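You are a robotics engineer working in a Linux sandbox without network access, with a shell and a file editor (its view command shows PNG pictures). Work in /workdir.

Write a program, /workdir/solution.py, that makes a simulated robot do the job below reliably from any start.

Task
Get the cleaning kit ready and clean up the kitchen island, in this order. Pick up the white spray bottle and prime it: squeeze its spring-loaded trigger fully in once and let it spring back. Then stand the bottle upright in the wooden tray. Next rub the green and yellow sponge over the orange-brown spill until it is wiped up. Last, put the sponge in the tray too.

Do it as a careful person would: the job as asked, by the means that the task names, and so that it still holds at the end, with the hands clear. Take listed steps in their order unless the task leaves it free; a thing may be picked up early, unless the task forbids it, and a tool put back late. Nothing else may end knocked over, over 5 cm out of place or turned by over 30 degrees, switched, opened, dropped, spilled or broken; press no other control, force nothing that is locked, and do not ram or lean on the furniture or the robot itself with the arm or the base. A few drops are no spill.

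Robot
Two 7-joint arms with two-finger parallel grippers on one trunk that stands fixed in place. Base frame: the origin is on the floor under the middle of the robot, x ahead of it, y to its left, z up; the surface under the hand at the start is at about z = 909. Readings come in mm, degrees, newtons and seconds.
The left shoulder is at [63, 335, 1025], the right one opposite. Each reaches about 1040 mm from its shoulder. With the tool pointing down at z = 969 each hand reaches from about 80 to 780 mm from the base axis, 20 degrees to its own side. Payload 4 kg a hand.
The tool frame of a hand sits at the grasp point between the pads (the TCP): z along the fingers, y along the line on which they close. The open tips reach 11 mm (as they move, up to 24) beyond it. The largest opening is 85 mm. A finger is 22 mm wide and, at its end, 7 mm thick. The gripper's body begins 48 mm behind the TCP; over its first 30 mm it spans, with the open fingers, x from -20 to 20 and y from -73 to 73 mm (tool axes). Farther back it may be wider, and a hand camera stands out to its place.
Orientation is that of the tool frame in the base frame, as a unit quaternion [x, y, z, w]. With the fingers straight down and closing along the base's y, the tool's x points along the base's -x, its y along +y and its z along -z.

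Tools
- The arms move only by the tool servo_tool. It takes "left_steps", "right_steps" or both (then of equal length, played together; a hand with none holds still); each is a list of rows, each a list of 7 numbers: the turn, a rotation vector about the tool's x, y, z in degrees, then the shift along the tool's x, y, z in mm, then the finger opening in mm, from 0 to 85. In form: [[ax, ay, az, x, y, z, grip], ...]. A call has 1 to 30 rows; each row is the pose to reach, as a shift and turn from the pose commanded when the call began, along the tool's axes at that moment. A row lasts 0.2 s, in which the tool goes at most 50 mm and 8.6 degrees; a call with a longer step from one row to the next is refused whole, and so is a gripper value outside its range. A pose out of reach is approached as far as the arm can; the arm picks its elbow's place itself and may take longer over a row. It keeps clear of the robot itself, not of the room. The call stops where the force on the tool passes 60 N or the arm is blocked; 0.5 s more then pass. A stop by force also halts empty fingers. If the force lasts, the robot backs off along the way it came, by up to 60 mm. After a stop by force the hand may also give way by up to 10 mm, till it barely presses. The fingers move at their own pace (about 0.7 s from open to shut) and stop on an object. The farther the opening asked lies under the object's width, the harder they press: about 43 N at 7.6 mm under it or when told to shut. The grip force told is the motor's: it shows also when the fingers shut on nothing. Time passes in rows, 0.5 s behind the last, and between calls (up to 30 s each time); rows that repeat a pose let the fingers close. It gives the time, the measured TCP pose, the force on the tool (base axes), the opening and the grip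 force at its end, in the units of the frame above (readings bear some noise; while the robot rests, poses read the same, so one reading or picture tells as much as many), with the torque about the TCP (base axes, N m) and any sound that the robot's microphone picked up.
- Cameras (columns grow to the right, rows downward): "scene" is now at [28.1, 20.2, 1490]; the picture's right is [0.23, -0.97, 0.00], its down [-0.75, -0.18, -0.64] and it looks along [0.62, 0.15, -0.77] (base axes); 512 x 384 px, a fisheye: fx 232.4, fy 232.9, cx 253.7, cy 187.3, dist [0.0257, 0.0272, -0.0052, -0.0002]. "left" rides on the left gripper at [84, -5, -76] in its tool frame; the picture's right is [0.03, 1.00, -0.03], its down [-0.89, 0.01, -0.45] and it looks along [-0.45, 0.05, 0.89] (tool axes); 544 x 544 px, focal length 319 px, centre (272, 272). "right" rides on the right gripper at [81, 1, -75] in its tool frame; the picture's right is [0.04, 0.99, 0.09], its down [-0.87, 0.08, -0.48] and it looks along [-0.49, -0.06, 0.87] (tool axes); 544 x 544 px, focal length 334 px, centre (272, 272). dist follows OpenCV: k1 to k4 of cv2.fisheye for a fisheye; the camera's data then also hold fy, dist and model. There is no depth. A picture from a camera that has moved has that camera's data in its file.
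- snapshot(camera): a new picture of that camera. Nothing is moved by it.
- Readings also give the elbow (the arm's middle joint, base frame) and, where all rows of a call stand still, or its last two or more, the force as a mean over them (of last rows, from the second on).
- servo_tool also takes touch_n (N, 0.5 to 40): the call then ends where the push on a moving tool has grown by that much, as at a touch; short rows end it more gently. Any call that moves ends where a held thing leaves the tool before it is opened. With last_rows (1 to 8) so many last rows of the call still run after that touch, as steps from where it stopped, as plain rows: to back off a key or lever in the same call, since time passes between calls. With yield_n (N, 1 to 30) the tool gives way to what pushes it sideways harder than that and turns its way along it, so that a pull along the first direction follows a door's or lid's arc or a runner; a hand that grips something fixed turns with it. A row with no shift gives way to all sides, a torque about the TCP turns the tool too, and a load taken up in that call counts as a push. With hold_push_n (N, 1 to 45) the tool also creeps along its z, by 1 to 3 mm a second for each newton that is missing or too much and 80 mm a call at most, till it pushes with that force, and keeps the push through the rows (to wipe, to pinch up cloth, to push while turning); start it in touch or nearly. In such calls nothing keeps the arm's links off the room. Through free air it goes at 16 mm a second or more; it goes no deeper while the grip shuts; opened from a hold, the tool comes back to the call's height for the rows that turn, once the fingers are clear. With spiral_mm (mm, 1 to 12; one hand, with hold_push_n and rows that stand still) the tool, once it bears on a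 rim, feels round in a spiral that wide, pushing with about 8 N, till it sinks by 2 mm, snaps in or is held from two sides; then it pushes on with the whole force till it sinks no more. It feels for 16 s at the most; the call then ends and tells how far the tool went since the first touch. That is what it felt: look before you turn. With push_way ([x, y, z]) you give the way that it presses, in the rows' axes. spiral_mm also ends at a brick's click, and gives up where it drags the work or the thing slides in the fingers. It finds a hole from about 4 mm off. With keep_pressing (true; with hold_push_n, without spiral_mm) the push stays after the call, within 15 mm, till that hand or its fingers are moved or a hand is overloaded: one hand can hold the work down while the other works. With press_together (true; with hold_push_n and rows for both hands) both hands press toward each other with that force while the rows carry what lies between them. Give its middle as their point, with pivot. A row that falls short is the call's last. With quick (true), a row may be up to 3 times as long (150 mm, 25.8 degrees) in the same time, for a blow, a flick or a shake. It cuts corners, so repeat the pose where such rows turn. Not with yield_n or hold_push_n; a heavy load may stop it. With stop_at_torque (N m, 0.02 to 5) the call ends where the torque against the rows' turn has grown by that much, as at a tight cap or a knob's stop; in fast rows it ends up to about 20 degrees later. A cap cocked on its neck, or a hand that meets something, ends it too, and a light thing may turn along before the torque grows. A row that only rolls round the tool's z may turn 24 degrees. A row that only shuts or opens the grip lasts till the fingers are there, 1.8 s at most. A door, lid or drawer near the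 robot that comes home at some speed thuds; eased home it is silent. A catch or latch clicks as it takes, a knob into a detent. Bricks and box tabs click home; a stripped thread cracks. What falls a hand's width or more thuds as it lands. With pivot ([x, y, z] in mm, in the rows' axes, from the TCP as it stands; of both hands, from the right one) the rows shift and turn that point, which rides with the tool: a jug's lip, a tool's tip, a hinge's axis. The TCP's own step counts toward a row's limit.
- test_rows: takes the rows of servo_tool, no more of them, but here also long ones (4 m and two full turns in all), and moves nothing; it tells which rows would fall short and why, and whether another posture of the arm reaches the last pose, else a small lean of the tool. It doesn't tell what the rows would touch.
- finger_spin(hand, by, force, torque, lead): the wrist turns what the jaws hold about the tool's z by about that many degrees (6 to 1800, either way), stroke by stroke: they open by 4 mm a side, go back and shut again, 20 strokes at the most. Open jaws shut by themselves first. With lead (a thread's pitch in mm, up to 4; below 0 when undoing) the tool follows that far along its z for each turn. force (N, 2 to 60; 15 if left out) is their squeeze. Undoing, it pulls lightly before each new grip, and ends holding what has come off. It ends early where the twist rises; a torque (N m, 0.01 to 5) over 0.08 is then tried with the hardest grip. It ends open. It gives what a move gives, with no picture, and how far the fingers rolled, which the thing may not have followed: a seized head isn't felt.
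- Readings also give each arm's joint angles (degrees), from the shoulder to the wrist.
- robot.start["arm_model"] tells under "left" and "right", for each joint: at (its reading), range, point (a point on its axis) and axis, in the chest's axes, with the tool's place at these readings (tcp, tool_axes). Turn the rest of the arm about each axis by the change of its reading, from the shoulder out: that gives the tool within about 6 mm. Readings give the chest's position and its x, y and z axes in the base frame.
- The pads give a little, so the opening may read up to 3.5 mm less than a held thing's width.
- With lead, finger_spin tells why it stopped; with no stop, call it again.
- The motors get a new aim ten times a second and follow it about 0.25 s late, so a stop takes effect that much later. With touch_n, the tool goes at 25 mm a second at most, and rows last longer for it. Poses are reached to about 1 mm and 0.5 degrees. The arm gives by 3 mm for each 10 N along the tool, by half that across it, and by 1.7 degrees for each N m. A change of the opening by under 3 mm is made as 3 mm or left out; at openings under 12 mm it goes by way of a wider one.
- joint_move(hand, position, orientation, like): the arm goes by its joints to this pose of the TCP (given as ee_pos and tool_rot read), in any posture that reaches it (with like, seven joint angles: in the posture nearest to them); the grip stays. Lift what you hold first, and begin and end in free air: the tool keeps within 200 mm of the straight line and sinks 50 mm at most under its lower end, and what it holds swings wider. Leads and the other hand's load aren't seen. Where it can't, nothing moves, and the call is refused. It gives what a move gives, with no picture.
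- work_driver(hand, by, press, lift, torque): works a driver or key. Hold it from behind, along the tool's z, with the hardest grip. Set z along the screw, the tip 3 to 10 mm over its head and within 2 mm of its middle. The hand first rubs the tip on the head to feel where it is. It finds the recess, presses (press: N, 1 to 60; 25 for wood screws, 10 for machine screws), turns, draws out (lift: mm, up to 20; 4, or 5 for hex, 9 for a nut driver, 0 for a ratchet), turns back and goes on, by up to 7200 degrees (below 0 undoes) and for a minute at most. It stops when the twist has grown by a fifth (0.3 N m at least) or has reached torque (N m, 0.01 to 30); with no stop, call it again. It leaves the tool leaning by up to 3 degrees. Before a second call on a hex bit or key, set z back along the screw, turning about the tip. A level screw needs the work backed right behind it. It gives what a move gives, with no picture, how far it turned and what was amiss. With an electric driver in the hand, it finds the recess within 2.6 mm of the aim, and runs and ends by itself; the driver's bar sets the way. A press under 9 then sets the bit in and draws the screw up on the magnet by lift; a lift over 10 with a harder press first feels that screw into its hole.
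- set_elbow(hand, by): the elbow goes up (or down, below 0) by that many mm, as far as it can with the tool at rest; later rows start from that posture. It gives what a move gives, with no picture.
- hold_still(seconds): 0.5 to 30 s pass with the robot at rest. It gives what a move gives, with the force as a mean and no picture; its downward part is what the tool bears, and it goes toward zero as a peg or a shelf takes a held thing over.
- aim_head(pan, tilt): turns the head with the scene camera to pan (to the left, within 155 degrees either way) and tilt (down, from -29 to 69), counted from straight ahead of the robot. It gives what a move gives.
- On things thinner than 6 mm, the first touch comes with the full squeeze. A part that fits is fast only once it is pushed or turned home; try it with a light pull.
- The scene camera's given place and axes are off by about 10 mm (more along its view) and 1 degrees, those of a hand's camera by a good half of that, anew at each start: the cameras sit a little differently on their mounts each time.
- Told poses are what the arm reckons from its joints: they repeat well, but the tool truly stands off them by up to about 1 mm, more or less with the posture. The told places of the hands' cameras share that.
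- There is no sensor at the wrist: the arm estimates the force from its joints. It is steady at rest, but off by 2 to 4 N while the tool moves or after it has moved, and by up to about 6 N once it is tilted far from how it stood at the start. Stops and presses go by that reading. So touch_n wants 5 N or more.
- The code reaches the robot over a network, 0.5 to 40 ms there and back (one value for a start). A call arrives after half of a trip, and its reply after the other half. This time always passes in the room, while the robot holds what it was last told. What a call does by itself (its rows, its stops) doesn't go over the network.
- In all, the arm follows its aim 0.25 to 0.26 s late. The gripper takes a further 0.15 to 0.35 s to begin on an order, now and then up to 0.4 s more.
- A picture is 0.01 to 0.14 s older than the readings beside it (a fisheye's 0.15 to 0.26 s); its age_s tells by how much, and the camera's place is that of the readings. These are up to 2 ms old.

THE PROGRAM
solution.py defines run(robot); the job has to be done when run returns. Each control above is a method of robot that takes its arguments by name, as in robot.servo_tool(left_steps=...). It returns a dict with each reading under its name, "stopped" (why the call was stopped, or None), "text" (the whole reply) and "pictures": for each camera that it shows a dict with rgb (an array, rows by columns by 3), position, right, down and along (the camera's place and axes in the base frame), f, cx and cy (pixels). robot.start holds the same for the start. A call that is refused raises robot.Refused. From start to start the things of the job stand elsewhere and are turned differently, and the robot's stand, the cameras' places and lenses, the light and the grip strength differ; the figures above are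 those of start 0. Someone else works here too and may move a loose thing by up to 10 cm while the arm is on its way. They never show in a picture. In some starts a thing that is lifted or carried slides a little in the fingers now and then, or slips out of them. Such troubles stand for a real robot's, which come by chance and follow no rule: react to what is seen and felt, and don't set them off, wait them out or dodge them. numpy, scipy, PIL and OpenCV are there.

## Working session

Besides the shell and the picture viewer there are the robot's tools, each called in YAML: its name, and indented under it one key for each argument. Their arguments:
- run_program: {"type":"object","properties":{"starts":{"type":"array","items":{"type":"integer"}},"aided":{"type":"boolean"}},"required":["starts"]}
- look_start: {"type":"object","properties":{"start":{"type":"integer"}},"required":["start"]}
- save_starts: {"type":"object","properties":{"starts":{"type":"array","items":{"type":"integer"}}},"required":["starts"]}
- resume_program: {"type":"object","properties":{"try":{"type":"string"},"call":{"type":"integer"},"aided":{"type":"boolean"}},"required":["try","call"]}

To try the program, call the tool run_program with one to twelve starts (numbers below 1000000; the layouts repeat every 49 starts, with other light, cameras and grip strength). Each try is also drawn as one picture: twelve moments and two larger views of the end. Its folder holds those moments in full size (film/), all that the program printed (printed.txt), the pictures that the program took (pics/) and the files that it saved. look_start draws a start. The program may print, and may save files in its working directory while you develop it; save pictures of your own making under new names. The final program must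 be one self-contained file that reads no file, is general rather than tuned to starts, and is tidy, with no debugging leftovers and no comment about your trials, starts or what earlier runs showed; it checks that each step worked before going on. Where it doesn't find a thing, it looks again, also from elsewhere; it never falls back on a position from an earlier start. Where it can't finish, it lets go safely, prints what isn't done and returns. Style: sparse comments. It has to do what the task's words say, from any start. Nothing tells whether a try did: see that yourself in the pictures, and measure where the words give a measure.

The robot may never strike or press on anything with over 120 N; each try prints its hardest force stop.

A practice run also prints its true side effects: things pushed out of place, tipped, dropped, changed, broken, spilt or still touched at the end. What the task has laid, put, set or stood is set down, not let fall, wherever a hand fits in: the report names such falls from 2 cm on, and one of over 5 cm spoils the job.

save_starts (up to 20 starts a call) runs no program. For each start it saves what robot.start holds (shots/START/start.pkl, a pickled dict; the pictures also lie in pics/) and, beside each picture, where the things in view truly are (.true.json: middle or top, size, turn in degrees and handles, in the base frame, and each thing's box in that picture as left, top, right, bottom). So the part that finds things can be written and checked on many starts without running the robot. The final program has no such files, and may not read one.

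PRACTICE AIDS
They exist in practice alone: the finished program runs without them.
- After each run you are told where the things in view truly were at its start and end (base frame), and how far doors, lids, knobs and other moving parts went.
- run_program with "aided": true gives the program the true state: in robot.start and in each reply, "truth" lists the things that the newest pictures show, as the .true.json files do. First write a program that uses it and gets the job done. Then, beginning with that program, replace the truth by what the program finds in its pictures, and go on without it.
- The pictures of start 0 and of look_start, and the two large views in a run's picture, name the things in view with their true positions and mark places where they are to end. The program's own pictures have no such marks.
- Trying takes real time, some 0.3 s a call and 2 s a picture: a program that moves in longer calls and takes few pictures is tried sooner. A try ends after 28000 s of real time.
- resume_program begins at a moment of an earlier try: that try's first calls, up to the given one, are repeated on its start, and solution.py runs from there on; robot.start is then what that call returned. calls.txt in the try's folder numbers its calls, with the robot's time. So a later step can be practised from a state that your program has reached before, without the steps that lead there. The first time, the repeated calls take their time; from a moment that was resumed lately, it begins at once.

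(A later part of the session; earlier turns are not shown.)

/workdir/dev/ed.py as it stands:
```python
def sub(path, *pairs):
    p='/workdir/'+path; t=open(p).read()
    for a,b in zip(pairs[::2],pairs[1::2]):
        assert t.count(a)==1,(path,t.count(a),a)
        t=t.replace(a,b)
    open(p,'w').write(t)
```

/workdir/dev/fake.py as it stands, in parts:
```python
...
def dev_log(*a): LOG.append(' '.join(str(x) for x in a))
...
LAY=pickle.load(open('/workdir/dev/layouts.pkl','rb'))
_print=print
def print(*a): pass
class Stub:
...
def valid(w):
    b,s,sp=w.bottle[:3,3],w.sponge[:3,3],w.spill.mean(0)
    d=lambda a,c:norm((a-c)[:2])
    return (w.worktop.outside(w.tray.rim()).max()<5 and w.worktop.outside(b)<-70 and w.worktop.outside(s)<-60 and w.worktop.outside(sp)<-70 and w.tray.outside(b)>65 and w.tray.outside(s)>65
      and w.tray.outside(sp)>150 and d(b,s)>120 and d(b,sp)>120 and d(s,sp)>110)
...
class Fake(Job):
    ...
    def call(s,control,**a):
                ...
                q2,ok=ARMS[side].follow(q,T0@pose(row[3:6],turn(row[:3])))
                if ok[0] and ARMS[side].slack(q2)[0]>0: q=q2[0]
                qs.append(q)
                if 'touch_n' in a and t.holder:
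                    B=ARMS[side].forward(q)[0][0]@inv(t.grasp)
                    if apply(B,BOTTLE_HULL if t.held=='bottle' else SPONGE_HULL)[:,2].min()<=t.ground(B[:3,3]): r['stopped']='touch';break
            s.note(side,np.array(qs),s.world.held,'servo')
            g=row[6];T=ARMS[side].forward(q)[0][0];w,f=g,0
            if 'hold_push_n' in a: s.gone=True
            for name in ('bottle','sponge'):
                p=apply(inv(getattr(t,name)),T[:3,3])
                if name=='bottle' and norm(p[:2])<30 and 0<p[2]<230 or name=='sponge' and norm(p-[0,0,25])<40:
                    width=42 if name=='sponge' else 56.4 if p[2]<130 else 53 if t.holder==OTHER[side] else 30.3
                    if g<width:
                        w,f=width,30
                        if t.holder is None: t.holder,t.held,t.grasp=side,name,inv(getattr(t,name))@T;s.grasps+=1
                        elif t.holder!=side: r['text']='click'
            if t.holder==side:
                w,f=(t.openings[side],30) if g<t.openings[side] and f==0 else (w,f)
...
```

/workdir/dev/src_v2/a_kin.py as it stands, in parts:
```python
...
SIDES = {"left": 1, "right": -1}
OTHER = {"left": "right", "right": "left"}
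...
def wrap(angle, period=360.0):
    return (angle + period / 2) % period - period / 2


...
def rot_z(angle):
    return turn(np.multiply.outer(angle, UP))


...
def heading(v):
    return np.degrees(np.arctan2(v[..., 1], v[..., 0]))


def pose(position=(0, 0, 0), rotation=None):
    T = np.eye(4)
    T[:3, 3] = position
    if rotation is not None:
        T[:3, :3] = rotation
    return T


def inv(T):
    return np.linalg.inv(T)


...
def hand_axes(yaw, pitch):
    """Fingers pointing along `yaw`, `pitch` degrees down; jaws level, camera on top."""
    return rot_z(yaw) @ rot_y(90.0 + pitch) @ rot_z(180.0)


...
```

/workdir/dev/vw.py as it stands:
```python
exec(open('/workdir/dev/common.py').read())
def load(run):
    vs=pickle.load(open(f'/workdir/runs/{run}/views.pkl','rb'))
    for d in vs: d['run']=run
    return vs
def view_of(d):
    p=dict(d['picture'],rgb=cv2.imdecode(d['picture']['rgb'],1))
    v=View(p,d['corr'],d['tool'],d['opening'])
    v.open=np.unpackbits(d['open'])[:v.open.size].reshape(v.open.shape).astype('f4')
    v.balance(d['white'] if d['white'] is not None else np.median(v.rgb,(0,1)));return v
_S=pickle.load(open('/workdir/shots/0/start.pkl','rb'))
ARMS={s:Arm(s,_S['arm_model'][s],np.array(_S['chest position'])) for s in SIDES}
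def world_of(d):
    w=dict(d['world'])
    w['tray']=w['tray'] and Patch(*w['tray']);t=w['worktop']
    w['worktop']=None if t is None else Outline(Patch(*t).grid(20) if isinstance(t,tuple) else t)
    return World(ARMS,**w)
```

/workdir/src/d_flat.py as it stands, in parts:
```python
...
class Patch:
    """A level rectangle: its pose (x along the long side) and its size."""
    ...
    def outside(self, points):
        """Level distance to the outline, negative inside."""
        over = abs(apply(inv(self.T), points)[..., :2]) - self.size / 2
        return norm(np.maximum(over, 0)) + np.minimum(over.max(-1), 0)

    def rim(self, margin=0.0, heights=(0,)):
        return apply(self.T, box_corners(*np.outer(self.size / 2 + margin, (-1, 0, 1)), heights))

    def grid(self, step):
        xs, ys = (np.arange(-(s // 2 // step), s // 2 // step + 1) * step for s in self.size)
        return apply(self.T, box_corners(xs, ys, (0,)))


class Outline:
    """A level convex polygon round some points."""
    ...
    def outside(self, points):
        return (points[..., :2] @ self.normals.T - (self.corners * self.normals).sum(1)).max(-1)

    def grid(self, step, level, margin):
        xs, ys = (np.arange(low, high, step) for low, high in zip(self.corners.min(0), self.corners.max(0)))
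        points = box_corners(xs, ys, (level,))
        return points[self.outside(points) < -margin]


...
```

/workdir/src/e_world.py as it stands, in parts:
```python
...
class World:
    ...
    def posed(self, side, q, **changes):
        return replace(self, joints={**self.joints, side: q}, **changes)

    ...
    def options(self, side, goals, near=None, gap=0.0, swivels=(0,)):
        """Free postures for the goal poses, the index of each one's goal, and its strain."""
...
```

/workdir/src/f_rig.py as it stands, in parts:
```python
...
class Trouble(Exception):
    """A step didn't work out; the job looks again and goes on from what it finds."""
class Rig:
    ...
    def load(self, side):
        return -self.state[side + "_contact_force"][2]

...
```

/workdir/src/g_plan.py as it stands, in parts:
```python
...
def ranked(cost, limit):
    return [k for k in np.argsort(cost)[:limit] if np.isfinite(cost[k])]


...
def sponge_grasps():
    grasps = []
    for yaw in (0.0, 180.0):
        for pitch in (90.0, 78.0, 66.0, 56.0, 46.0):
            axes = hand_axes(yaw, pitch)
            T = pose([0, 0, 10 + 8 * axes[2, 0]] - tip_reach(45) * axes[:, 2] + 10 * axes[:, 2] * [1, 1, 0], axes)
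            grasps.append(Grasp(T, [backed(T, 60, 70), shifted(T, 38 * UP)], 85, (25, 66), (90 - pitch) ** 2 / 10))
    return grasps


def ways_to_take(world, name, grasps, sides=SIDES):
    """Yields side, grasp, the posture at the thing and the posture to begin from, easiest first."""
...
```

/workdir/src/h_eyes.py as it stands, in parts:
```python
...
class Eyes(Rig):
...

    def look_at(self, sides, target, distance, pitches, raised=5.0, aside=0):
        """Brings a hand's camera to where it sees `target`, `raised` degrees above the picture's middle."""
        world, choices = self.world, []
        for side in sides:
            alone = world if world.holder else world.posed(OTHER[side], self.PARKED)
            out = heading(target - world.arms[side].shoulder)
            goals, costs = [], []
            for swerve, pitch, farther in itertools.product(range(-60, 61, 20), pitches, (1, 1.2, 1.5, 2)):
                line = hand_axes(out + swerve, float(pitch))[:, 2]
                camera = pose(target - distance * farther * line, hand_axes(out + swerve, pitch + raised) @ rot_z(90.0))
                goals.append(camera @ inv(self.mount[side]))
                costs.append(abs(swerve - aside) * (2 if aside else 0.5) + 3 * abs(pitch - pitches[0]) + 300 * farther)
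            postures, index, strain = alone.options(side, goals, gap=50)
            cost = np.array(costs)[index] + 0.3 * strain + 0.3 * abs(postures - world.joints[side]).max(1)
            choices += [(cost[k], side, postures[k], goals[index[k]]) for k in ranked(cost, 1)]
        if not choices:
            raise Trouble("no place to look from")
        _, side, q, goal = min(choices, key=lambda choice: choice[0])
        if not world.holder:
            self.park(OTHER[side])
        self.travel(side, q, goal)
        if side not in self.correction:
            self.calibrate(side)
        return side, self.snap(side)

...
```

```bash
cd /workdir && cat dev/common.py dev/ed.py dev/build.py && python3 - <<'E'
import sys; sys.path.insert(0,'dev')
from ed import sub
sub('dev/fake.py',"_print=print\n","""for _l in LAY.values():
    if isinstance(_l['worktop'],tuple): _l['worktop']=Outline(Patch(*_l['worktop']).grid(20)).corners
_print=print
""")
E
export OMP_NUM_THREADS=1; time python3 dev/fake.py 50 51 1; cat /tmp/fake.log | cut -c1-200 | head -60
```

```text
import pickle,sys,glob,time,os
for f in sorted(glob.glob('/workdir/src/*.py')): exec(compile(open(f).read(),f,'exec'))
sys.path.insert(0,'/workdir/dev')
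from mont import mont
np.set_printoptions(suppress=True,precision=1,linewidth=220)
def mk(s,corr=np.eye(4)):
    h=s['cam']
    if h=='scene': return View(s)
    return View(s,corr,pose(s['state'][h+'_ee_pos'],Rotation.from_quat(s['state'][h+'_tool_rot']).as_matrix()),s['state'][h+'_grip_width'])
def true_bottle(tr):
    b=tr['spray bottle']; z=(sum(b['foot_top_z'])/2*2+b['centre'][2])/3-134.8
    return pose([*b['centre'][:2],z],rot_z(b['yaw']))
def bal(v,z0=910):
    w=v.commonest_colour(np.array([(x,y,z0) for x in range(400,1100,35) for y in range(-600,600,35)]))
    v.balance(w if w is not None else [150,150,150]);return v
def draw(v,T,sq=0,z=1):
    im=cv2.resize(v.rgb.astype('u1'),None,fx=z,fy=z,interpolation=cv2.INTER_CUBIC)
    P,n,t=BottleSketch(v,T,sq).edges()
    for u,k in zip(v.project(apply(T,P)),t): cv2.circle(im,tuple(int(x) for x in (u+.5)*z),0 if z>1 else 1,(255,0,0) if k else (0,0,255),-1)
    return im
def sub(path, *pairs):
    p='/workdir/'+path; t=open(p).read()
    for a,b in zip(pairs[::2],pairs[1::2]):
        assert t.count(a)==1,(path,t.count(a),a)
        t=t.replace(a,b)
    open(p,'w').write(t)
import glob,sys,re
src=''.join(open(f).read() for f in sorted(glob.glob('/workdir/src/*.py')))
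if len(sys.argv)>1 and sys.argv[1]=='final':
    src=''.join(l for l in src.splitlines(True) if '#DEV' not in l)
else:
    src+=open('/workdir/dev/devlog.py').read()+''.join(open(f).read() for f in sys.argv[1:])
compile(src,'solution.py','exec');open('/workdir/solution.py','w').write(src);print(len(src.splitlines()),'lines')
50 4 OK 2 (6, 'servo@28') {'the bottle has slipped': 1}
B [867.2 674.1 911.7] -165.0 S [737.4 758.5 913.4] -177.0 T [865.6 710.1 904.7] 3.0 sp [ 649.2 -189.   904.7]
done 1 [100.    2.    1.9]
STEP unfold
1 servo_tool left [ 252.3  257.6 1249. ] [ 25. -12.   3.  79.   1. 113. 158.]
2 servo_tool right [ 318.2 -129.9 1249. ] [ 36.   5.  -2.  64.   0. 111. 142.]
3 joint_move left [ 435.5  191.7 1293.3] [ 20. -10.  -0.  80.   0.  75.  -0.]
4 joint_move right [ 435.4 -192.3 1293.3] [ 20. -10.   0.  80.  -0.  75.   0.]
STEP study_tray
5 joint_move left [ 198.2  705.2 1293.3] [-70. -10.  -0.  80.   0.  75.  -0.]
6 joint_move right [ 198.  -705.5 1293.3] [-70. -10.   0.  80.   0.  75.   0.]
8 joint_move left [ 639.2  612.3 1268. ] [-25.  25.  -0.  42.   2.  78.   4.]
STEP take_bottle
9 joint_move left [ 198.2  705.2 1293.3] [-70. -10.  -0.  80.   0.  75.  -0.]
10 joint_move right [ 547.7 -521.3 1192.8] [-21.  -5.   0. 108.   1.  22.  -3.]
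11 joint_move right [ 518.2  -86.9 1132.5] [ 27.   1.   0. 136.   2. -30.  -7.]
plan left [10. -0. 80.] [-1.   0.  -0.2] [ 52.7  28.2  -3.6 107.3 -77.  -60.3  45.3]
12 joint_move right [ 547.3 -521.7 1192.9] [-21.  -5.   0. 108.   1.  22.  -3.]
13 joint_move right [ 198.  -705.5 1293.3] [-70. -10.   0.  80.   0.  75.   0.]
14 joint_move left [ 624.5  518.8 1324.5] [-26.   0.  -1.  90. -27.  27.  16.]
15 joint_move left [ 583.9   22.9 1197.7] [ 53.  18.  -4. 107. -77. -60.  45.]
16 joint_move left [ 596.9    5.8 1097.6] [ 53.  28.  -4. 107. -77. -60.  45.]
17 servo_tool left [ 640.4    8.8 1001.7] [ 49.  41.  -2. 107. -66. -61.  30.]
18 servo_tool left [708.2  13.6 984.7] [ 44.  46.   0.  99. -61. -55.  31.]
19 servo_tool left [708.2  13.6 984.7] [ 44.  46.   0.  99. -61. -55.  31.]
STEP handle_bottle
20 servo_tool left [ 708.2   13.6 1072.7] [ 44.  37.   0.  96. -70. -50.  45.]
TROUBLE the bottle has slipped
STEP recover
21 servo_tool left [ 708.2   13.6 1072.7] [ 44.  37.   0.  96. -70. -50.  45.]
STEP handle_bottle
22 servo_tool left [ 708.2   13.6 1072.7] [ 44.  37.   0.  96. -70. -50.  45.]
23 servo_tool left [ 726.9   46.9 1072.7] [  4.  33. -20. 106.  11. -33.   4.]
24 joint_move right [ 459.9 -819.3 1340.4] [-45.   4.   1.  85.  26.  24. -19.]
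25 joint_move right [ 755.7 -541.6 1329.4] [-23.  17.   1.  89.  50. -22. -36.]
26 joint_move right [ 685.1  -74.5 1216.7] [ -0.  30.   2.  94.  73. -68. -53.]
27 servo_tool right [ 720.1  -13.9 1201.7] [  6.  35.   1.  87.  69. -61. -53.]
28 servo_tool right [ 745.1   29.4 1201.7] [ 10.  39.  -0.  80.  68. -56. -55.]
29 servo_tool right [ 745.1   29.4 1201.7] [ 10.  39.  -0.  80.  68. -56. -55.]
30 servo_tool right [ 745.1   29.4 1201.7] [ 10.  39.  -0.  80.  68. -56. -55.]
31 servo_tool right [ 740.4   32.2 1201.7] [ 10.  38.  -0.  81.  68. -56. -54.]
32 servo_tool right [ 745.1   29.4 1201.7] [ 10.  39.  -0.  80.  68. -56. -55.]
trigger True 0 0
33 servo_tool right [ 685.1  -74.5 1216.7] [ -0.  30.   2.  94.  73. -68. -53.]
STEP handle_bottle
34 joint_move right [ 755.6 -541.3 1329.5] [-23.  17.   1.  89.  50. -22. -36.]
35 joint_move right [ 459.8 -819.2 1340.5] [-45.   4.   1.  85.  26.  24. -19.]
36 joint_move right [ 198.  -705.5 1293.3] [-70. -10.   0.  80.   0.  75.   0.]
37 servo_tool left [ 726.9   46.9 1072.7] [  4.  33. -20. 106.  11. -33.   4.]
38 servo_tool left [ 835.8  567.4 1072.7] [-31.  42. -14.  88.  25. -25. -11.]
39 servo_tool left [ 857.5  671.5 1072.7] [-35.  48. -13.  75.  26. -18. -13.]
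40 servo_tool left [857.5 671.5 991.7] [-32.  54.  -9.  78.  22. -28. -10.]
lowered [ 0.  0. -2.]
41 servo_tool left [857.5 671.5 991.7] [-32.  54.  -9.  78.  22. -28. -10.]
42 servo_tool left [ 749.7  642.6 1079.6] [-38.  35. -11.  99.  24. -30. -12.]
STEP take_bottle
43 joint_move left [ 648.   589.5 1134.4] [-23.  14.  -0. 114.  -6. -20.  10.]
STEP take_sponge
44 joint_move left [ 537.7  -79.9 1127.4] [41. 23. -0. 69.  2. 59.  3.]
45 joint_move left [ 432.   141.7 1080.2] [ 28.  -6.   0. 114.   3.  41.   2.]
plan left [ 6.5 -0.  32.4] [-0.6  0.  -0.8] [ 46.2  20.5  -4.1  89.2  37.9  63.6 -86.3]
46 joint_move left [ 509.9   56.7 1056.9] [ 46.  21.  -4.  89.  38.  64. -86.]
sponge approach [0. 0. 0.] 0
real	0m2.260s
user	0m2.158s
sys	0m0.088s
```

```bash
cd /workdir && python3 - <<'E'
import sys; sys.path.insert(0,'dev')
from ed import sub
sub('dev/fake.py',"            if 'hold_push_n' in a: s.gone=True\n","""            if 'hold_push_n' in a: s.gone=True
            if t.holder==side: setattr(t,t.held,T@inv(t.grasp))
""")
E
export OMP_NUM_THREADS=1; (timeout 550 python3 dev/fake.py 0 120 1 > /tmp/f1.txt 2>&1 &  timeout 550 python3 dev/fake.py 120 240 1 > /tmp/f2.txt 2>&1; wait); cut -c1-250 /tmp/f1.txt /tmp/f2.txt
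```

```text
5 5 FAIL 39 (19, 'servo@35') {}
20 21 FAIL 1 (6, 'servo@28') {'no way to take the sponge': 15}
41 42 FAIL 38 (-17, 'joint@449') {}
51 5 FAIL 39 (18, 'servo@36') {}
62 17 FAIL 0 (99, '') {'no place to look from': 15}
66 21 FAIL 2 (6, 'servo@44') {'no way to take the sponge': 15}
152 15 FAIL 0 (92, 'servo@1') {'no place to look from': 15}
164 27 FAIL 0 (99, '') {'no place to look from': 15}
168 31 FAIL 0 (90, 'servo@1') {'no place to look from': 15}
178 41 OK 4 (2, 'servo@16') {'the right hand fell short: out of reach': 2}
197 14 FAIL 0 (99, '') {'no way to take the bottle': 15}
214 31 FAIL 0 (90, 'servo@1') {'no place to look from': 15}
230 0 FAIL 0 (99, '') {'no place to look from': 15}
done 120 [95.   2.3  3.5]
```

```bash
cd /workdir && export OMP_NUM_THREADS=1; for s in 62 152 164 168 230 20 66 197; do python3 dev/fake.py $s $((s+1)) 1 | head -2 | cut -c1-200; done; python3 dev/fake.py 41 42 1 | head -2; grep -E "^(STEP|plan|TROUBLE|lowered)" /tmp/fake.log | head -30 | cut -c1-160
```

```text
62 17 FAIL 0 (99, '') {'no place to look from': 15}
B [ 938.1 -175.2  904. ] -131.0 S [618.5 -89.  904. ] -146.0 T [449.7 357.4 904. ] -116.0 sp [ 489.6 -221.7  904. ]
152 15 FAIL 0 (92, 'servo@1') {'no place to look from': 15}
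B [ 781.3 -113.2  919.1] -14.0 S [ 312.3 -163.3  919.1] -54.0 T [467.4 427.  919.1] -107.0 sp [ 387.4 -338.1  919.1]
164 27 FAIL 0 (99, '') {'no place to look from': 15}
B [559.8 -22.  906.4] 126.0 S [404.   26.6 906.4] -21.0 T [474.7 369.5 906.4] 96.0 sp [ 639.  -170.3  906.4]
168 31 FAIL 0 (90, 'servo@1') {'no place to look from': 15}
B [871.4 -15.1 908.4] 57.0 S [ 759.5 -302.4  908.4] -111.0 T [454.  313.6 908.4] 110.0 sp [ 432.7 -371.   908.4]
230 0 FAIL 0 (99, '') {'no place to look from': 15}
B [818.1  38.5 908.5] -40.0 S [ 317.6 -109.2  908.5] -26.0 T [387.5 265.  908.5] 119.0 sp [ 451.7 -252.1  908.5]
20 21 FAIL 1 (6, 'servo@28') {'no way to take the sponge': 15}
B [715.  689.  914.2] 165.0 S [883.5 115.9 905.2] 58.0 T [662.2 613.9 905.2] 66.0 sp [ 730.5 -279.8  905.2]
66 21 FAIL 2 (6, 'servo@44') {'no way to take the sponge': 15}
B [760.8 581.4 913.3] -165.0 S [917.   91.1 905.2] -114.0 T [689.4 498.4 905.2] -121.0 sp [ 687.2 -299.2  905.2]
197 14 FAIL 0 (99, '') {'no way to take the bottle': 15}
B [1075.2   19.   910.3] -53.0 S [524.1 -68.2 910.3] -22.0 T [771.2 534.9 910.3] 136.0 sp [ 757.4 -398.5  910.3]
41 42 FAIL 38 (-17, 'joint@449') {}
B [906.9 588.2 915.8] 15.0 S [656.7   1.  907.8] -160.0 T [956.2 559.8 908.8] -12.0 sp [ 718.3 -210.1  908.8]
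STEP unfold
STEP study_tray
STEP take_bottle
plan left [-10.   0.  62.] [ 1.   0.  -0.2] [  49.3   59.4   -1.1   45.6 -106.   -98.3   72.2]
STEP handle_bottle
STEP handle_bottle
lowered [ 0.  0. -2.]
STEP take_bottle
STEP take_sponge
plan right [ 4.7 -0.  33. ] [-0.4  0.  -0.9] [  9.   51.4   0.7  27.2 -22.4  91.2  63.8]
STEP handle_sponge
STEP handle_sponge
lowered [0.  0.  0.6]
STEP take_sponge
plan right [ 2.4 -0.  32.9] [-0.2  0.  -1. ] [26.3 39.8  0.1 45.7  1.2 82.6 -6.2]
STEP handle_sponge
lowered [0.  0.  0.6]
STEP take_sponge
plan right [ 2.4 -0.  32.9] [-0.2  0.  -1. ] [30.1 44.1  0.1 37.5  2.  86.6 -9.9]
STEP handle_sponge
lowered [0.  0.  0.6]
STEP take_sponge
plan right [ 2.4 -0.  32.9] [-0.2  0.  -1. ] [30.1 44.1  0.1 37.5  2.  86.6 -9.9]
STEP handle_sponge
lowered [0.  0.  0.6]
STEP take_sponge
plan right [ 2.4 -0.  32.9] [-0.2  0.  -1. ] [30.1 44.1  0.1 37.5  2.  86.6 -9.9]
STEP handle_sponge
lowered [0.  0.  0.6]
STEP take_sponge
```

```bash
cd /workdir && for s in 0 49 98 5 54; do echo "== $s"; ls shots/$s/pics/*.true.json 2>/dev/null | head -3 >/dev/null; python3 - <<E
import json,glob
seen={}
for f in glob.glob('shots/$s/pics/*.true.json'):
    d=json.load(open(f))
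    for t in (d if isinstance(d,list) else d.get('things',d)):
        if isinstance(t,dict): seen[t['name']]={k:v for k,v in t.items() if k in('centre','top','size','yaw')}
for k,v in seen.items(): print(k,v)
E
done | cut -c1-200
```

```text
== 0
spray bottle {'centre': [835.0, 45.0, 1043.0], 'size': [111.0, 58.0, 270.0], 'yaw': -41.0}
spray bottle trigger {'centre': [807.0, 69.0, 1134.0]}
serving tray {'top': [520.0, 230.0, 918.0], 'size': [396.0, 240.0], 'yaw': -64.0}
sponge {'centre': [353.0, -87.0, 925.0]}
wooden tray {'centre': [520.0, 230.0, 935.0], 'size': [429.0, 271.0, 53.0], 'yaw': -64.0}
== 49
spray bottle {'centre': [835.0, 45.0, 1043.0], 'size': [111.0, 58.0, 270.0], 'yaw': -41.0}
spray bottle trigger {'centre': [807.0, 69.0, 1134.0]}
serving tray {'top': [520.0, 230.0, 918.0], 'size': [396.0, 240.0], 'yaw': -64.0}
sponge {'centre': [353.0, -87.0, 925.0]}
wooden tray {'centre': [520.0, 230.0, 935.0], 'size': [429.0, 271.0, 53.0], 'yaw': -64.0}
== 98
spray bottle {'centre': [835.0, 45.0, 1043.0], 'size': [111.0, 58.0, 270.0], 'yaw': -41.0}
spray bottle trigger {'centre': [807.0, 69.0, 1134.0]}
serving tray {'top': [520.0, 230.0, 918.0], 'size': [396.0, 240.0], 'yaw': -64.0}
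sponge {'centre': [353.0, -87.0, 925.0]}
wooden tray {'centre': [520.0, 230.0, 935.0], 'size': [429.0, 271.0, 53.0], 'yaw': -64.0}
== 5
spray bottle {'centre': [454.0, -867.0, 1041.0], 'size': [111.0, 58.0, 270.0], 'yaw': 85.0}
serving tray {'top': [923.0, -544.0, 916.0], 'size': [382.0, 231.0], 'yaw': -122.0}
sponge {'centre': [459.0, -492.0, 923.0]}
== 54
spray bottle {'centre': [454.0, -867.0, 1041.0], 'size': [111.0, 58.0, 270.0], 'yaw': 85.0}
serving tray {'top': [923.0, -544.0, 916.0], 'size': [382.0, 231.0], 'yaw': -122.0}
sponge {'centre': [459.0, -492.0, 923.0]}
```

```bash
cd /workdir && cp -r src dev/src_v3 && python3 - <<'E'
import sys; sys.path.insert(0,'dev')
from ed import sub
sub('src/h_eyes.py','''    def look_at(self, sides, target, distance, pitches, raised=5.0, aside=0):
        """Brings a hand's camera to where it sees `target`, `raised` degrees above the picture's middle."""
        world, choices = self.world, []
        for side in sides:
            alone = world if world.holder else world.posed(OTHER[side], self.PARKED)
            out = heading(target - world.arms[side].shoulder)
            goals, costs = [], []
            for swerve, pitch, farther in itertools.product(range(-60, 61, 20), pitches, (1, 1.2, 1.5, 2)):
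                line = hand_axes(out + swerve, float(pitch))[:, 2]
                camera = pose(target - distance * farther * line, hand_axes(out + swerve, pitch + raised) @ rot_z(90.0))
                goals.append(camera @ inv(self.mount[side]))
                costs.append(abs(swerve - aside) * (2 if aside else 0.5) + 3 * abs(pitch - pitches[0]) + 300 * farther)
            postures, index, strain = alone.options(side, goals, gap=50)
            cost = np.array(costs)[index] + 0.3 * strain + 0.3 * abs(postures - world.joints[side]).max(1)
            choices += [(cost[k], side, postures[k], goals[index[k]]) for k in ranked(cost, 1)]
        if not choices:
            raise Trouble("no place to look from")
''','''    def vantages(self, sides, target, distance, pitches, raised, aside):
        """Yields cost, side, posture and tool pose of the best view that each hand can get."""
        world = self.world
        for side in sides:
            alone = world if world.holder else world.posed(OTHER[side], self.PARKED)
            out = heading(target - world.arms[side].shoulder)
            goals, costs = [], []
            for swerve, pitch, farther in itertools.product(range(-60, 61, 20), pitches, (1, 1.2, 1.5, 2)):
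                line = hand_axes(out + swerve, float(pitch))[:, 2]
                camera = pose(target - distance * farther * line, hand_axes(out + swerve, pitch + raised) @ rot_z(90.0))
                goals.append(camera @ inv(self.mount[side]))
                costs.append(abs(swerve - aside) * (2 if aside else 0.5) + 3 * abs(pitch - pitches[0]) + 300 * farther)
            postures, index, strain = alone.options(side, goals, gap=50)
            cost = np.array(costs)[index] + 0.3 * strain + 0.3 * abs(postures - world.joints[side]).max(1)
            yield from ((cost[k], side, postures[k], goals[index[k]]) for k in ranked(cost, 1))

    def look_at(self, sides, target, distance, pitches, raised=5.0, aside=0):
        """Brings a hand's camera to where it sees `target`, `raised` degrees above the picture's middle."""
        world = self.world
        wanted = self.vantages(sides, target, distance, pitches, raised, aside)
        makeshift = self.vantages(sides if world.holder else SIDES, target, distance, (*pitches, 75, 85), raised, aside)
        choices = list(wanted) or list(makeshift)
        if not choices:
            raise Trouble("no place to look from")
''')
sub('src/g_plan.py',"for pitch in (90.0, 78.0, 66.0, 56.0, 46.0):","for pitch in (90.0, 78.0, 66.0, 56.0, 46.0, 36.0, 27.0):")
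E
cat > /tmp/a.py <<'E'
exec(open('/workdir/dev/vw.py').read())
L=pickle.load(open('/workdir/dev/layouts.pkl','rb'))
print(sorted((int(l['sponge'][0,3]),int(l['sponge'][1,3]),int(wrap(heading(l['sponge'][:3,0]),180)),k) for k,l in L.items())[-10:])
print(sorted((int(l['bottle'][0,3]),int(l['bottle'][1,3]),int(heading(l['bottle'][:3,0])),k) for k,l in L.items())[-10:])
print(sorted((int(l['tray'][0][0,3]),int(l['tray'][0][1,3]),int(wrap(heading(l['tray'][0][:3,0]),180)),k) for k,l in L.items())[-10:])
E
python3 /tmp/a.py; export OMP_NUM_THREADS=1; (for s in 62 152 164 168 230 20 66; do python3 dev/fake.py $s $((s+1)) 1 | head -1 | cut -c1-200; done) > /tmp/f1.txt & (for s in 41 5 51; do timeout 200 python3 dev/fake.py $s $((s+1)) 1 | head -2 | cut -c1-200; done) > /tmp/f2.txt; wait; cat /tmp/f1.txt /tmp/f2.txt
```

```text
[(602, -101, -54, 17), (605, -66, -65, 20), (656, -98, -46, 10), (657, -218, 45, 29), (704, -16, 35, 42), (715, -152, 19, 3), (720, -200, -88, 31), (723, 110, -40, 11), (743, -132, -68, 22), (839, 136, 18, 21)]
[(863, -146, 40, 17), (878, -90, 129, 9), (895, -25, -89, 43), (901, 8, 19, 31), (907, -82, 91, 41), (916, 167, -79, 36), (946, -262, 166, 10), (951, 50, -9, 13), (973, -6, 137, 21), (994, 17, 101, 14)]
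[(816, 299, 56, 32), (828, 545, 85, 14), (828, 555, -57, 13), (832, 655, -52, 16), (835, 488, 0, 2), (843, 617, 11, 4), (845, 370, -30, 19), (851, 429, -58, 10), (854, 580, 55, 42), (926, -542, 57, 5)]
B [505.7 390.2 911. ] -120.0 S [410.7 236.3 912.6] 169.0 T [449.7 357.4 904. ] -116.0 sp [ 489.6 -221.7  904. ]
B [528.7 502.2 926.1] -45.0 S [492.1 325.  927.8] 58.0 T [467.4 427.  919.1] -107.0 sp [ 387.4 -338.1  919.1]
B [501.1 462.7 913.4] 135.0 S [448.3 276.2 915.1] 66.0 T [474.7 369.5 906.4] 96.0 sp [ 639.  -170.3  906.4]
B [440.2 404.3 915.4] 60.0 S [507.8 218.2 917. ] -130.0 T [454.  313.6 908.4] 110.0 sp [ 432.7 -371.   908.4]
B [351.8 368.5 915.5] 90.0 S [454.9 178.7 917.1] -16.0 T [387.5 265.  908.5] 119.0 sp [ 451.7 -252.1  908.5]
B [715.  689.  914.2] 165.0 S [633.1 548.1 913. ] 21.0 T [662.2 613.9 905.2] 66.0 sp [ 730.5 -279.8  905.2]
66 21 FAIL 2 (6, 'servo@44') {'no way to take the sponge': 15}
41 42 FAIL 38 (-17, 'joint@449') {}
B [906.9 588.2 915.8] 15.0 S [656.7   1.  907.8] -160.0 T [956.2 559.8 908.8] -12.0 sp [ 718.3 -210.1  908.8]
5 5 FAIL 39 (19, 'servo@35') {}
B [763.  -93.3 908.1] -135.0 S [ 471.7 -487.4  909.1] 40.0 T [ 989.  -504.5  909.1] 160.0 sp [ 282.8 -619.7  909.1]
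51 5 FAIL 39 (18, 'servo@36') {}
B [837.6 -70.9 908.1] -165.0 S [ 536.2 -537.2  909.1] -146.0 T [ 938.9 -590.1  909.1] 135.0 sp [ 337.2 -623.9  909.1]Exception ignored on flushing sys.stdout:
BrokenPipeError: [Errno 32] Broken pipe
```

```bash
cd /workdir && python3 - <<'E'
import sys; sys.path.insert(0,'dev')
from ed import sub
sub('dev/fake.py',"    return (w.worktop.outside(w.tray.rim())","    far=lambda p:min(d(p,a.shoulder) for a in ARMS.values())\n    return (far(b)<1000 and far(s)<820 and far(w.tray.centre)<(890 if w.tray.centre[1]<0 else 860) and w.worktop.outside(w.tray.rim())")
E
cat dev/devlog.py; ls dev; export OMP_NUM_THREADS=1; nohup python3 dev/fake.py 0 600 1 > /tmp/f1.txt 2>&1 &
```

```text
import pickle, time, os
_DEV = dict(log=None, truth={}, views=[], n=0, t=0)
def _fmt(a):
    if isinstance(a, np.ndarray): return '[' + ' '.join(f'{x:.1f}' for x in a.ravel()) + ']'
    if isinstance(a, float): return f'{a:.2f}'
    return str(a)
def dev_log(*a):
    if _DEV['log'] is None: _DEV['log'] = open('log.txt', 'w')
    print(f"{_DEV['n']:3d} {_DEV['t']:5.0f}", *map(_fmt, a), file=_DEV['log'], flush=True)
def dev_call(job, control, args, reply):
    _DEV['n'] += 1; _DEV['t'] = reply.get('t', _DEV['t'])
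    _DEV['truth'].update({t['name']: dict(t, n=_DEV['n']) for t in reply.get('truth') or [] if control == 'snapshot'})
    if control in ('servo_tool', 'joint_move'):
        h = args.get('hand') or ('left' if 'left_steps' in args else 'right')
        extra = [l for l in reply['text'].split('\n') if not l.startswith(('t:', 'left_', 'right_', 'chest', 'head pan')) and 'joints allow' not in l]
        if control == 'servo_tool' and h + '_q' in _DEV:
            q, T0 = _DEV[h + '_q'], _DEV[h + '_T']
            goals = [T0 @ pose(r[3:6], turn(r[:3])) for r in args[h + '_steps']]
            for g in through([T0] + goals, 35, 7): q = job.world.arms[h].follow(q, g, 2)[0]
            if not reply['stopped'] and abs(q[0] - job.world.joints[h]).max() > 8: extra.append('PRED ' + str([int(x) for x in q[0]]))
        if control == 'joint_move' and abs(np.array(args['like']) - job.world.joints[h]).max() > 12: extra.append('LIKE ' + str([int(x) for x in args['like']]))
        _DEV[h + '_q'], _DEV[h + '_T'] = job.world.joints[h], job.tool(h)
        dev_log('  .', control[:5], h[0], np.array(reply[h + '_ee_pos']), 'q', [int(x) for x in reply[h + '_joint angles']], 'w', reply[h + '_grip_width'], reply[h + '_gripper_force'], 'F', np.array(reply[h + '_contact_force']), {k: v for k, v in args.items() if k in ('touch_n', 'hold_push_n')} or '', *(['!!', *extra] if extra else []), reply['stopped'] or '')
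def dev_view(job, camera, view):
    w = job.world
    _DEV['views'].append(dict(n=_DEV['n'], cam=camera, picture=job.state['pictures'][camera], corr=job.correction.get(camera, np.eye(4)), tool=view.tool, opening=view.opening, open=np.packbits(view.open > .5), white=job.white.get(camera), truth=dict(_DEV['truth']),
        world=dict(joints=dict(w.joints), openings=dict(w.openings), level=w.level, worktop=w.worktop and w.worktop.corners, tray=w.tray and (w.tray.T, w.tray.size), bottle=w.bottle, sponge=w.sponge, spill=w.spill, holder=w.holder, held=w.held, grasp=w.grasp)))
def dev_bottle(job, tag, view, T, fit):
    b = _DEV['truth'].get('spray bottle'); e = ''
    if b: e = np.r_[apply(T, [-2.5, 0, 134.8]) - b['centre'], wrap(heading(T[:3, 0]) - b.get('yaw', 0)), tilt(T) - b.get('tilt', 0), _DEV['n'] - b['n']]
    _DEV['views'][-1]['fit'] = T
    dev_log('bottle', tag, T[:3, 3], float(heading(T[:3, 0])), float(tilt(T)), 'fit', float(fit), 'err', e)
def dev_world(job, tag):
    w = job.world; o = []
    for n, T, tn, key in (('B', w.bottle, 'spray bottle', 'centre'), ('S', w.sponge, 'sponge', 'centre'), ('T', w.tray and w.tray.T, 'serving tray', 'top')):
        t = _DEV['truth'].get(tn)
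        o += [n, None if T is None else np.r_[T[:2, 3], heading(T[:3, 0])]] + (['e', T[:2, 3] - t[key][:2]] if t and T is not None else [])
    dev_log(tag, *o, w.tray and w.tray.size, 'spill', None if w.spill is None or not len(w.spill) else w.spill.mean(0)[:2], 'level', float(w.level))
def dev_end():
    for v in _DEV['views']:
        v['picture'] = dict(v['picture'], rgb=cv2.imencode('.png', v['picture']['rgb'])[1])
    pickle.dump(_DEV['views'], open('views.pkl', 'wb'))

def dev_load(job):
    w = job.world
    if not w.holder: return
    t = _DEV['truth'].get('spray bottle' if w.held == 'bottle' else 'sponge')
    if t and t['n'] == _DEV['n']:
        T = getattr(w, w.held); e = np.array(t['centre']) - apply(T, [-2.5, 0, 134.8] if w.held == 'bottle' else [0, 0, 15.5])
        dev_log('load true-assumed', e, 'yaw', float(wrap(t.get('yaw', 0) - heading(T[:3, 0]), 180)), 'tilt', t.get('tilt'), 'SLID' if norm(e) > 7 else '')
def dev_trouble(job, trouble):
    dev_log('TROUBLE', trouble)
    if not isinstance(trouble, Trouble):
        import traceback; print(traceback.format_exc())
    if 'truth' in job.robot.start:
        job.snap('scene'); dev_load(job)
        dev_log('truth', [(k, t['centre'], t.get('yaw'), t.get('tilt')) for k, t in _DEV['truth'].items() if k in ('spray bottle', 'sponge')])
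def dev_begin(job):
    work = job.work
    def wrapped():
        try: work()
        finally: dev_log('END', job.primed, job.bottle_stowed, job.wiped, job.sponge_stowed, job.finished); dev_end()
    job.work = wrapped
ba.pkl
ba.py
ba6.pkl
build.py
bv.pkl
cal6.pkl
col.py
common.py
devlog.py
ed.py
exp_ref.py
exp_sag.py
exp_up.py
exp_wipe.py
fake.py
final_v1.py
fing0.py
fing1.py
jumps.py
layouts.pkl
lg.sh
m.png
m0.png
m12.png
m2.png
mk_layouts.py
mont.py
probe2.py
probe3.py
probe_lib.py
rect.py
rect2.py
show.py
src_v1
src_v2
src_v3
sum.py
t1.py
t2.py
t3.py
t4.py
t5.py
t6.py
t7.py
t_b.py
t_b2.py
t_cal.py
t_cal2.py
t_cal3.py
t_f.py
t_m.py
t_top.py
t_trig.py
tab.py
tr.sh
vw.py
```

```bash
cd /workdir && cat > dev/exp_low.py <<'E'

_plan_sponge = plan_sponge
_sg = sponge_grasps
def plan_sponge(world, wiped):
    global sponge_grasps, plan_sponge
    plan_sponge = _plan_sponge
    k = 5 + int(world.sponge[0, 3]) % 2
    gs = [_sg()[k], _sg()[k + 7]]
    for side, grasp, q, begin in ways_to_take(world, "sponge", gs):
        dev_log("LOW GRASP", k)
        return side, grasp, begin
    return _plan_sponge(world, wiped)
E
python3 dev/build.py dev/exp_low.py
```

```text
2062 lines
```

run_program:
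  starts: [119,101,109,127,140,108]
  aided: true

```text
start 119: the program ran to its end; ended at 360 s after 186 calls; force stops 0; side effects: none; picture: runs/018_start119/film.png
truly, at the start (base frame, mm): spray bottle middle [973.0, -6.0, 1042.0], turned 137.0 degrees; serving tray top [689.0, 612.0, 916.0], turned 61.0 degrees; sponge middle [837.0, 135.0, 923.0]
truly, at the end (base frame, mm): spray bottle middle [748.0, 692.0, 1050.0], turned -163.0 degrees; serving tray top [689.0, 612.0, 916.0], turned 61.0 degrees; sponge middle [661.0, 533.0, 932.0]
truly, parts that move: spray bottle trigger turns from 0 (shut) to 20 (open) degrees: -0 at the start, -0 to 20 on the way, -0 at the end; middle island unit drawer slides from 0 (shut) to 475 (open) mm: 0 at the start, 0 to 0 on the way, 0 at the end; near island unit drawer slides from 0 (shut) to 475 (open) mm: 0 at the start, 0 to 0 on the way, 0 at the end; far island unit drawer slides from 0 (shut) to 475 (open) mm: 0 at the start, 0 to 0 on the way, 0 at the end
Setback: joint_move was refused: it found no way there; nothing moved
Setback: joint_move was refused: it found no way there; nothing moved
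Setback: the sponge has slipped
All done.

start 101: the program ran to its end; ended at 308 s after 141 calls; force stops 0; side effects: none; picture: runs/018_start101/film.png
truly, at the start (base frame, mm): spray bottle middle [813.0, -17.0, 1039.0], turned -89.0 degrees; serving tray top [500.0, 264.0, 913.0], turned -124.0 degrees; sponge middle [716.0, -152.0, 920.0]; wooden tray middle [500.0, 264.0, 929.0], turned -124.0 degrees
truly, at the end (base frame, mm): spray bottle middle [570.0, 330.0, 1048.0], turned 122.0 degrees; spray bottle trigger middle [589.0, 299.0, 1138.0], turned to -0.0 degrees (shut 0.0, open 20.0); serving tray top [500.0, 264.0, 913.0], turned -124.0 degrees; sponge middle [444.0, 217.0, 929.0]
truly, parts that move: spray bottle trigger turns from 0 (shut) to 20 (open) degrees: -0 at the start, -0 to 20 on the way, -0 at the end; far island unit drawer slides from 0 (shut) to 475 (open) mm: 0 at the start, 0 to 0 on the way, 0 at the end
Setback: joint_move was refused: it found no way there; nothing moved
All done.

start 109: the program ran to its end; ended at 314 s after 149 calls; force stops 0; side effects: none; picture: runs/018_start109/film.png
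truly, at the start (base frame, mm): spray bottle middle [845.0, 41.0, 1042.0], turned -102.0 degrees; serving tray top [591.0, 544.0, 915.0], turned -145.0 degrees; sponge middle [724.0, 110.0, 923.0]; wooden tray middle [591.0, 544.0, 930.0], turned -145.0 degrees
truly, at the end (base frame, mm): spray bottle middle [697.0, 595.0, 1050.0], turned 152.0 degrees; spray bottle trigger middle [729.0, 577.0, 1140.0], turned to -0.0 degrees (shut 0.0, open 20.0); serving tray top [591.0, 544.0, 915.0], turned -145.0 degrees; sponge middle [544.0, 491.0, 931.0]
truly, parts that move: spray bottle trigger turns from 0 (shut) to 20 (open) degrees: -0 at the start, -0 to 20 on the way, -0 at the end; far island unit drawer slides from 0 (shut) to 475 (open) mm: 0 at the start, 0 to 0 on the way, 0 at the end; middle island unit drawer slides from 0 (shut) to 475 (open) mm: 0 at the start, 0 to 0 on the way, 0 at the end; near island unit drawer slides from 0 (shut) to 475 (open) mm: 0 at the start, 0 to 0 on the way, 0 at the end
Setback: joint_move was refused: it found no way there; nothing moved
All done.

start 127: the program ran to its end; ended at 303 s after 143 calls; force stops 0; side effects: none; picture: runs/018_start127/film.png
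truly, at the start (base frame, mm): spray bottle middle [806.0, -326.0, 1040.0], turned 98.0 degrees; sponge middle [658.0, -218.0, 921.0]
truly, at the end (base frame, mm): spray bottle middle [884.0, 464.0, 1048.0], turned -180.0 degrees; sponge middle [725.0, 356.0, 930.0]
truly, parts that move: spray bottle trigger turns from 0 (shut) to 20 (open) degrees: -0 at the start, -0 to 20 on the way, -0 at the end; far island unit drawer slides from 0 (shut) to 475 (open) mm: 0 at the start, 0 to 0 on the way, 0 at the end
Setback: joint_move was refused: it found no way there; nothing moved
All done.

start 140: the program ran to its end; ended at 279 s after 139 calls; force stops 0; side effects: none; picture: runs/018_start140/film.png
truly, at the start (base frame, mm): spray bottle middle [725.0, 159.0, 1044.0], turned -127.0 degrees; sponge middle [705.0, -16.0, 925.0]
truly, at the end (base frame, mm): spray bottle middle [884.0, 656.0, 1053.0], turned -164.0 degrees; serving tray top [851.0, 575.0, 918.0], turned 55.0 degrees; sponge middle [812.0, 481.0, 934.0]
truly, parts that move: far island unit drawer slides from 0 (shut) to 475 (open) mm: 0 at the start, 0 to 0 on the way, 0 at the end; middle island unit drawer slides from 0 (shut) to 475 (open) mm: 0 at the start, 0 to 0 on the way, 0 at the end; spray bottle trigger turns from 0 (shut) to 20 (open) degrees: -0 at the start, -0 to 20 on the way, -0 at the end; near island unit drawer slides from 0 (shut) to 475 (open) mm: 0 at the start, 0 to 0 on the way, 0 at the end
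All done.

start 108: the program ran to its end; ended at 291 s after 143 calls; force stops 0; side effects: none; picture: runs/018_start108/film.png
truly, at the start (base frame, mm): spray bottle middle [946.0, -262.0, 1043.0], turned 166.0 degrees; serving tray top [853.0, 432.0, 916.0], turned -59.0 degrees; sponge middle [657.0, -98.0, 924.0]
truly, at the end (base frame, mm): spray bottle middle [810.0, 552.0, 1051.0], turned -177.0 degrees; spray bottle trigger middle [847.0, 554.0, 1141.0], turned to -0.0 degrees (shut 0.0, open 20.0); serving tray top [853.0, 432.0, 916.0], turned -59.0 degrees; sponge middle [881.0, 361.0, 932.0]
truly, parts that move: far island unit drawer slides from 0 (shut) to 475 (open) mm: 0 at the start, 0 to 0 on the way, 0 at the end; spray bottle trigger turns from 0 (shut) to 20 (open) degrees: -0 at the start, -0 to 20 on the way, -0 at the end; middle island unit drawer slides from 0 (shut) to 475 (open) mm: 0 at the start, 0 to 0 on the way, 0 at the end; near island unit drawer slides from 0 (shut) to 475 (open) mm: 0 at the start, 0 to 0 on the way, 0 at the end
All done.
```

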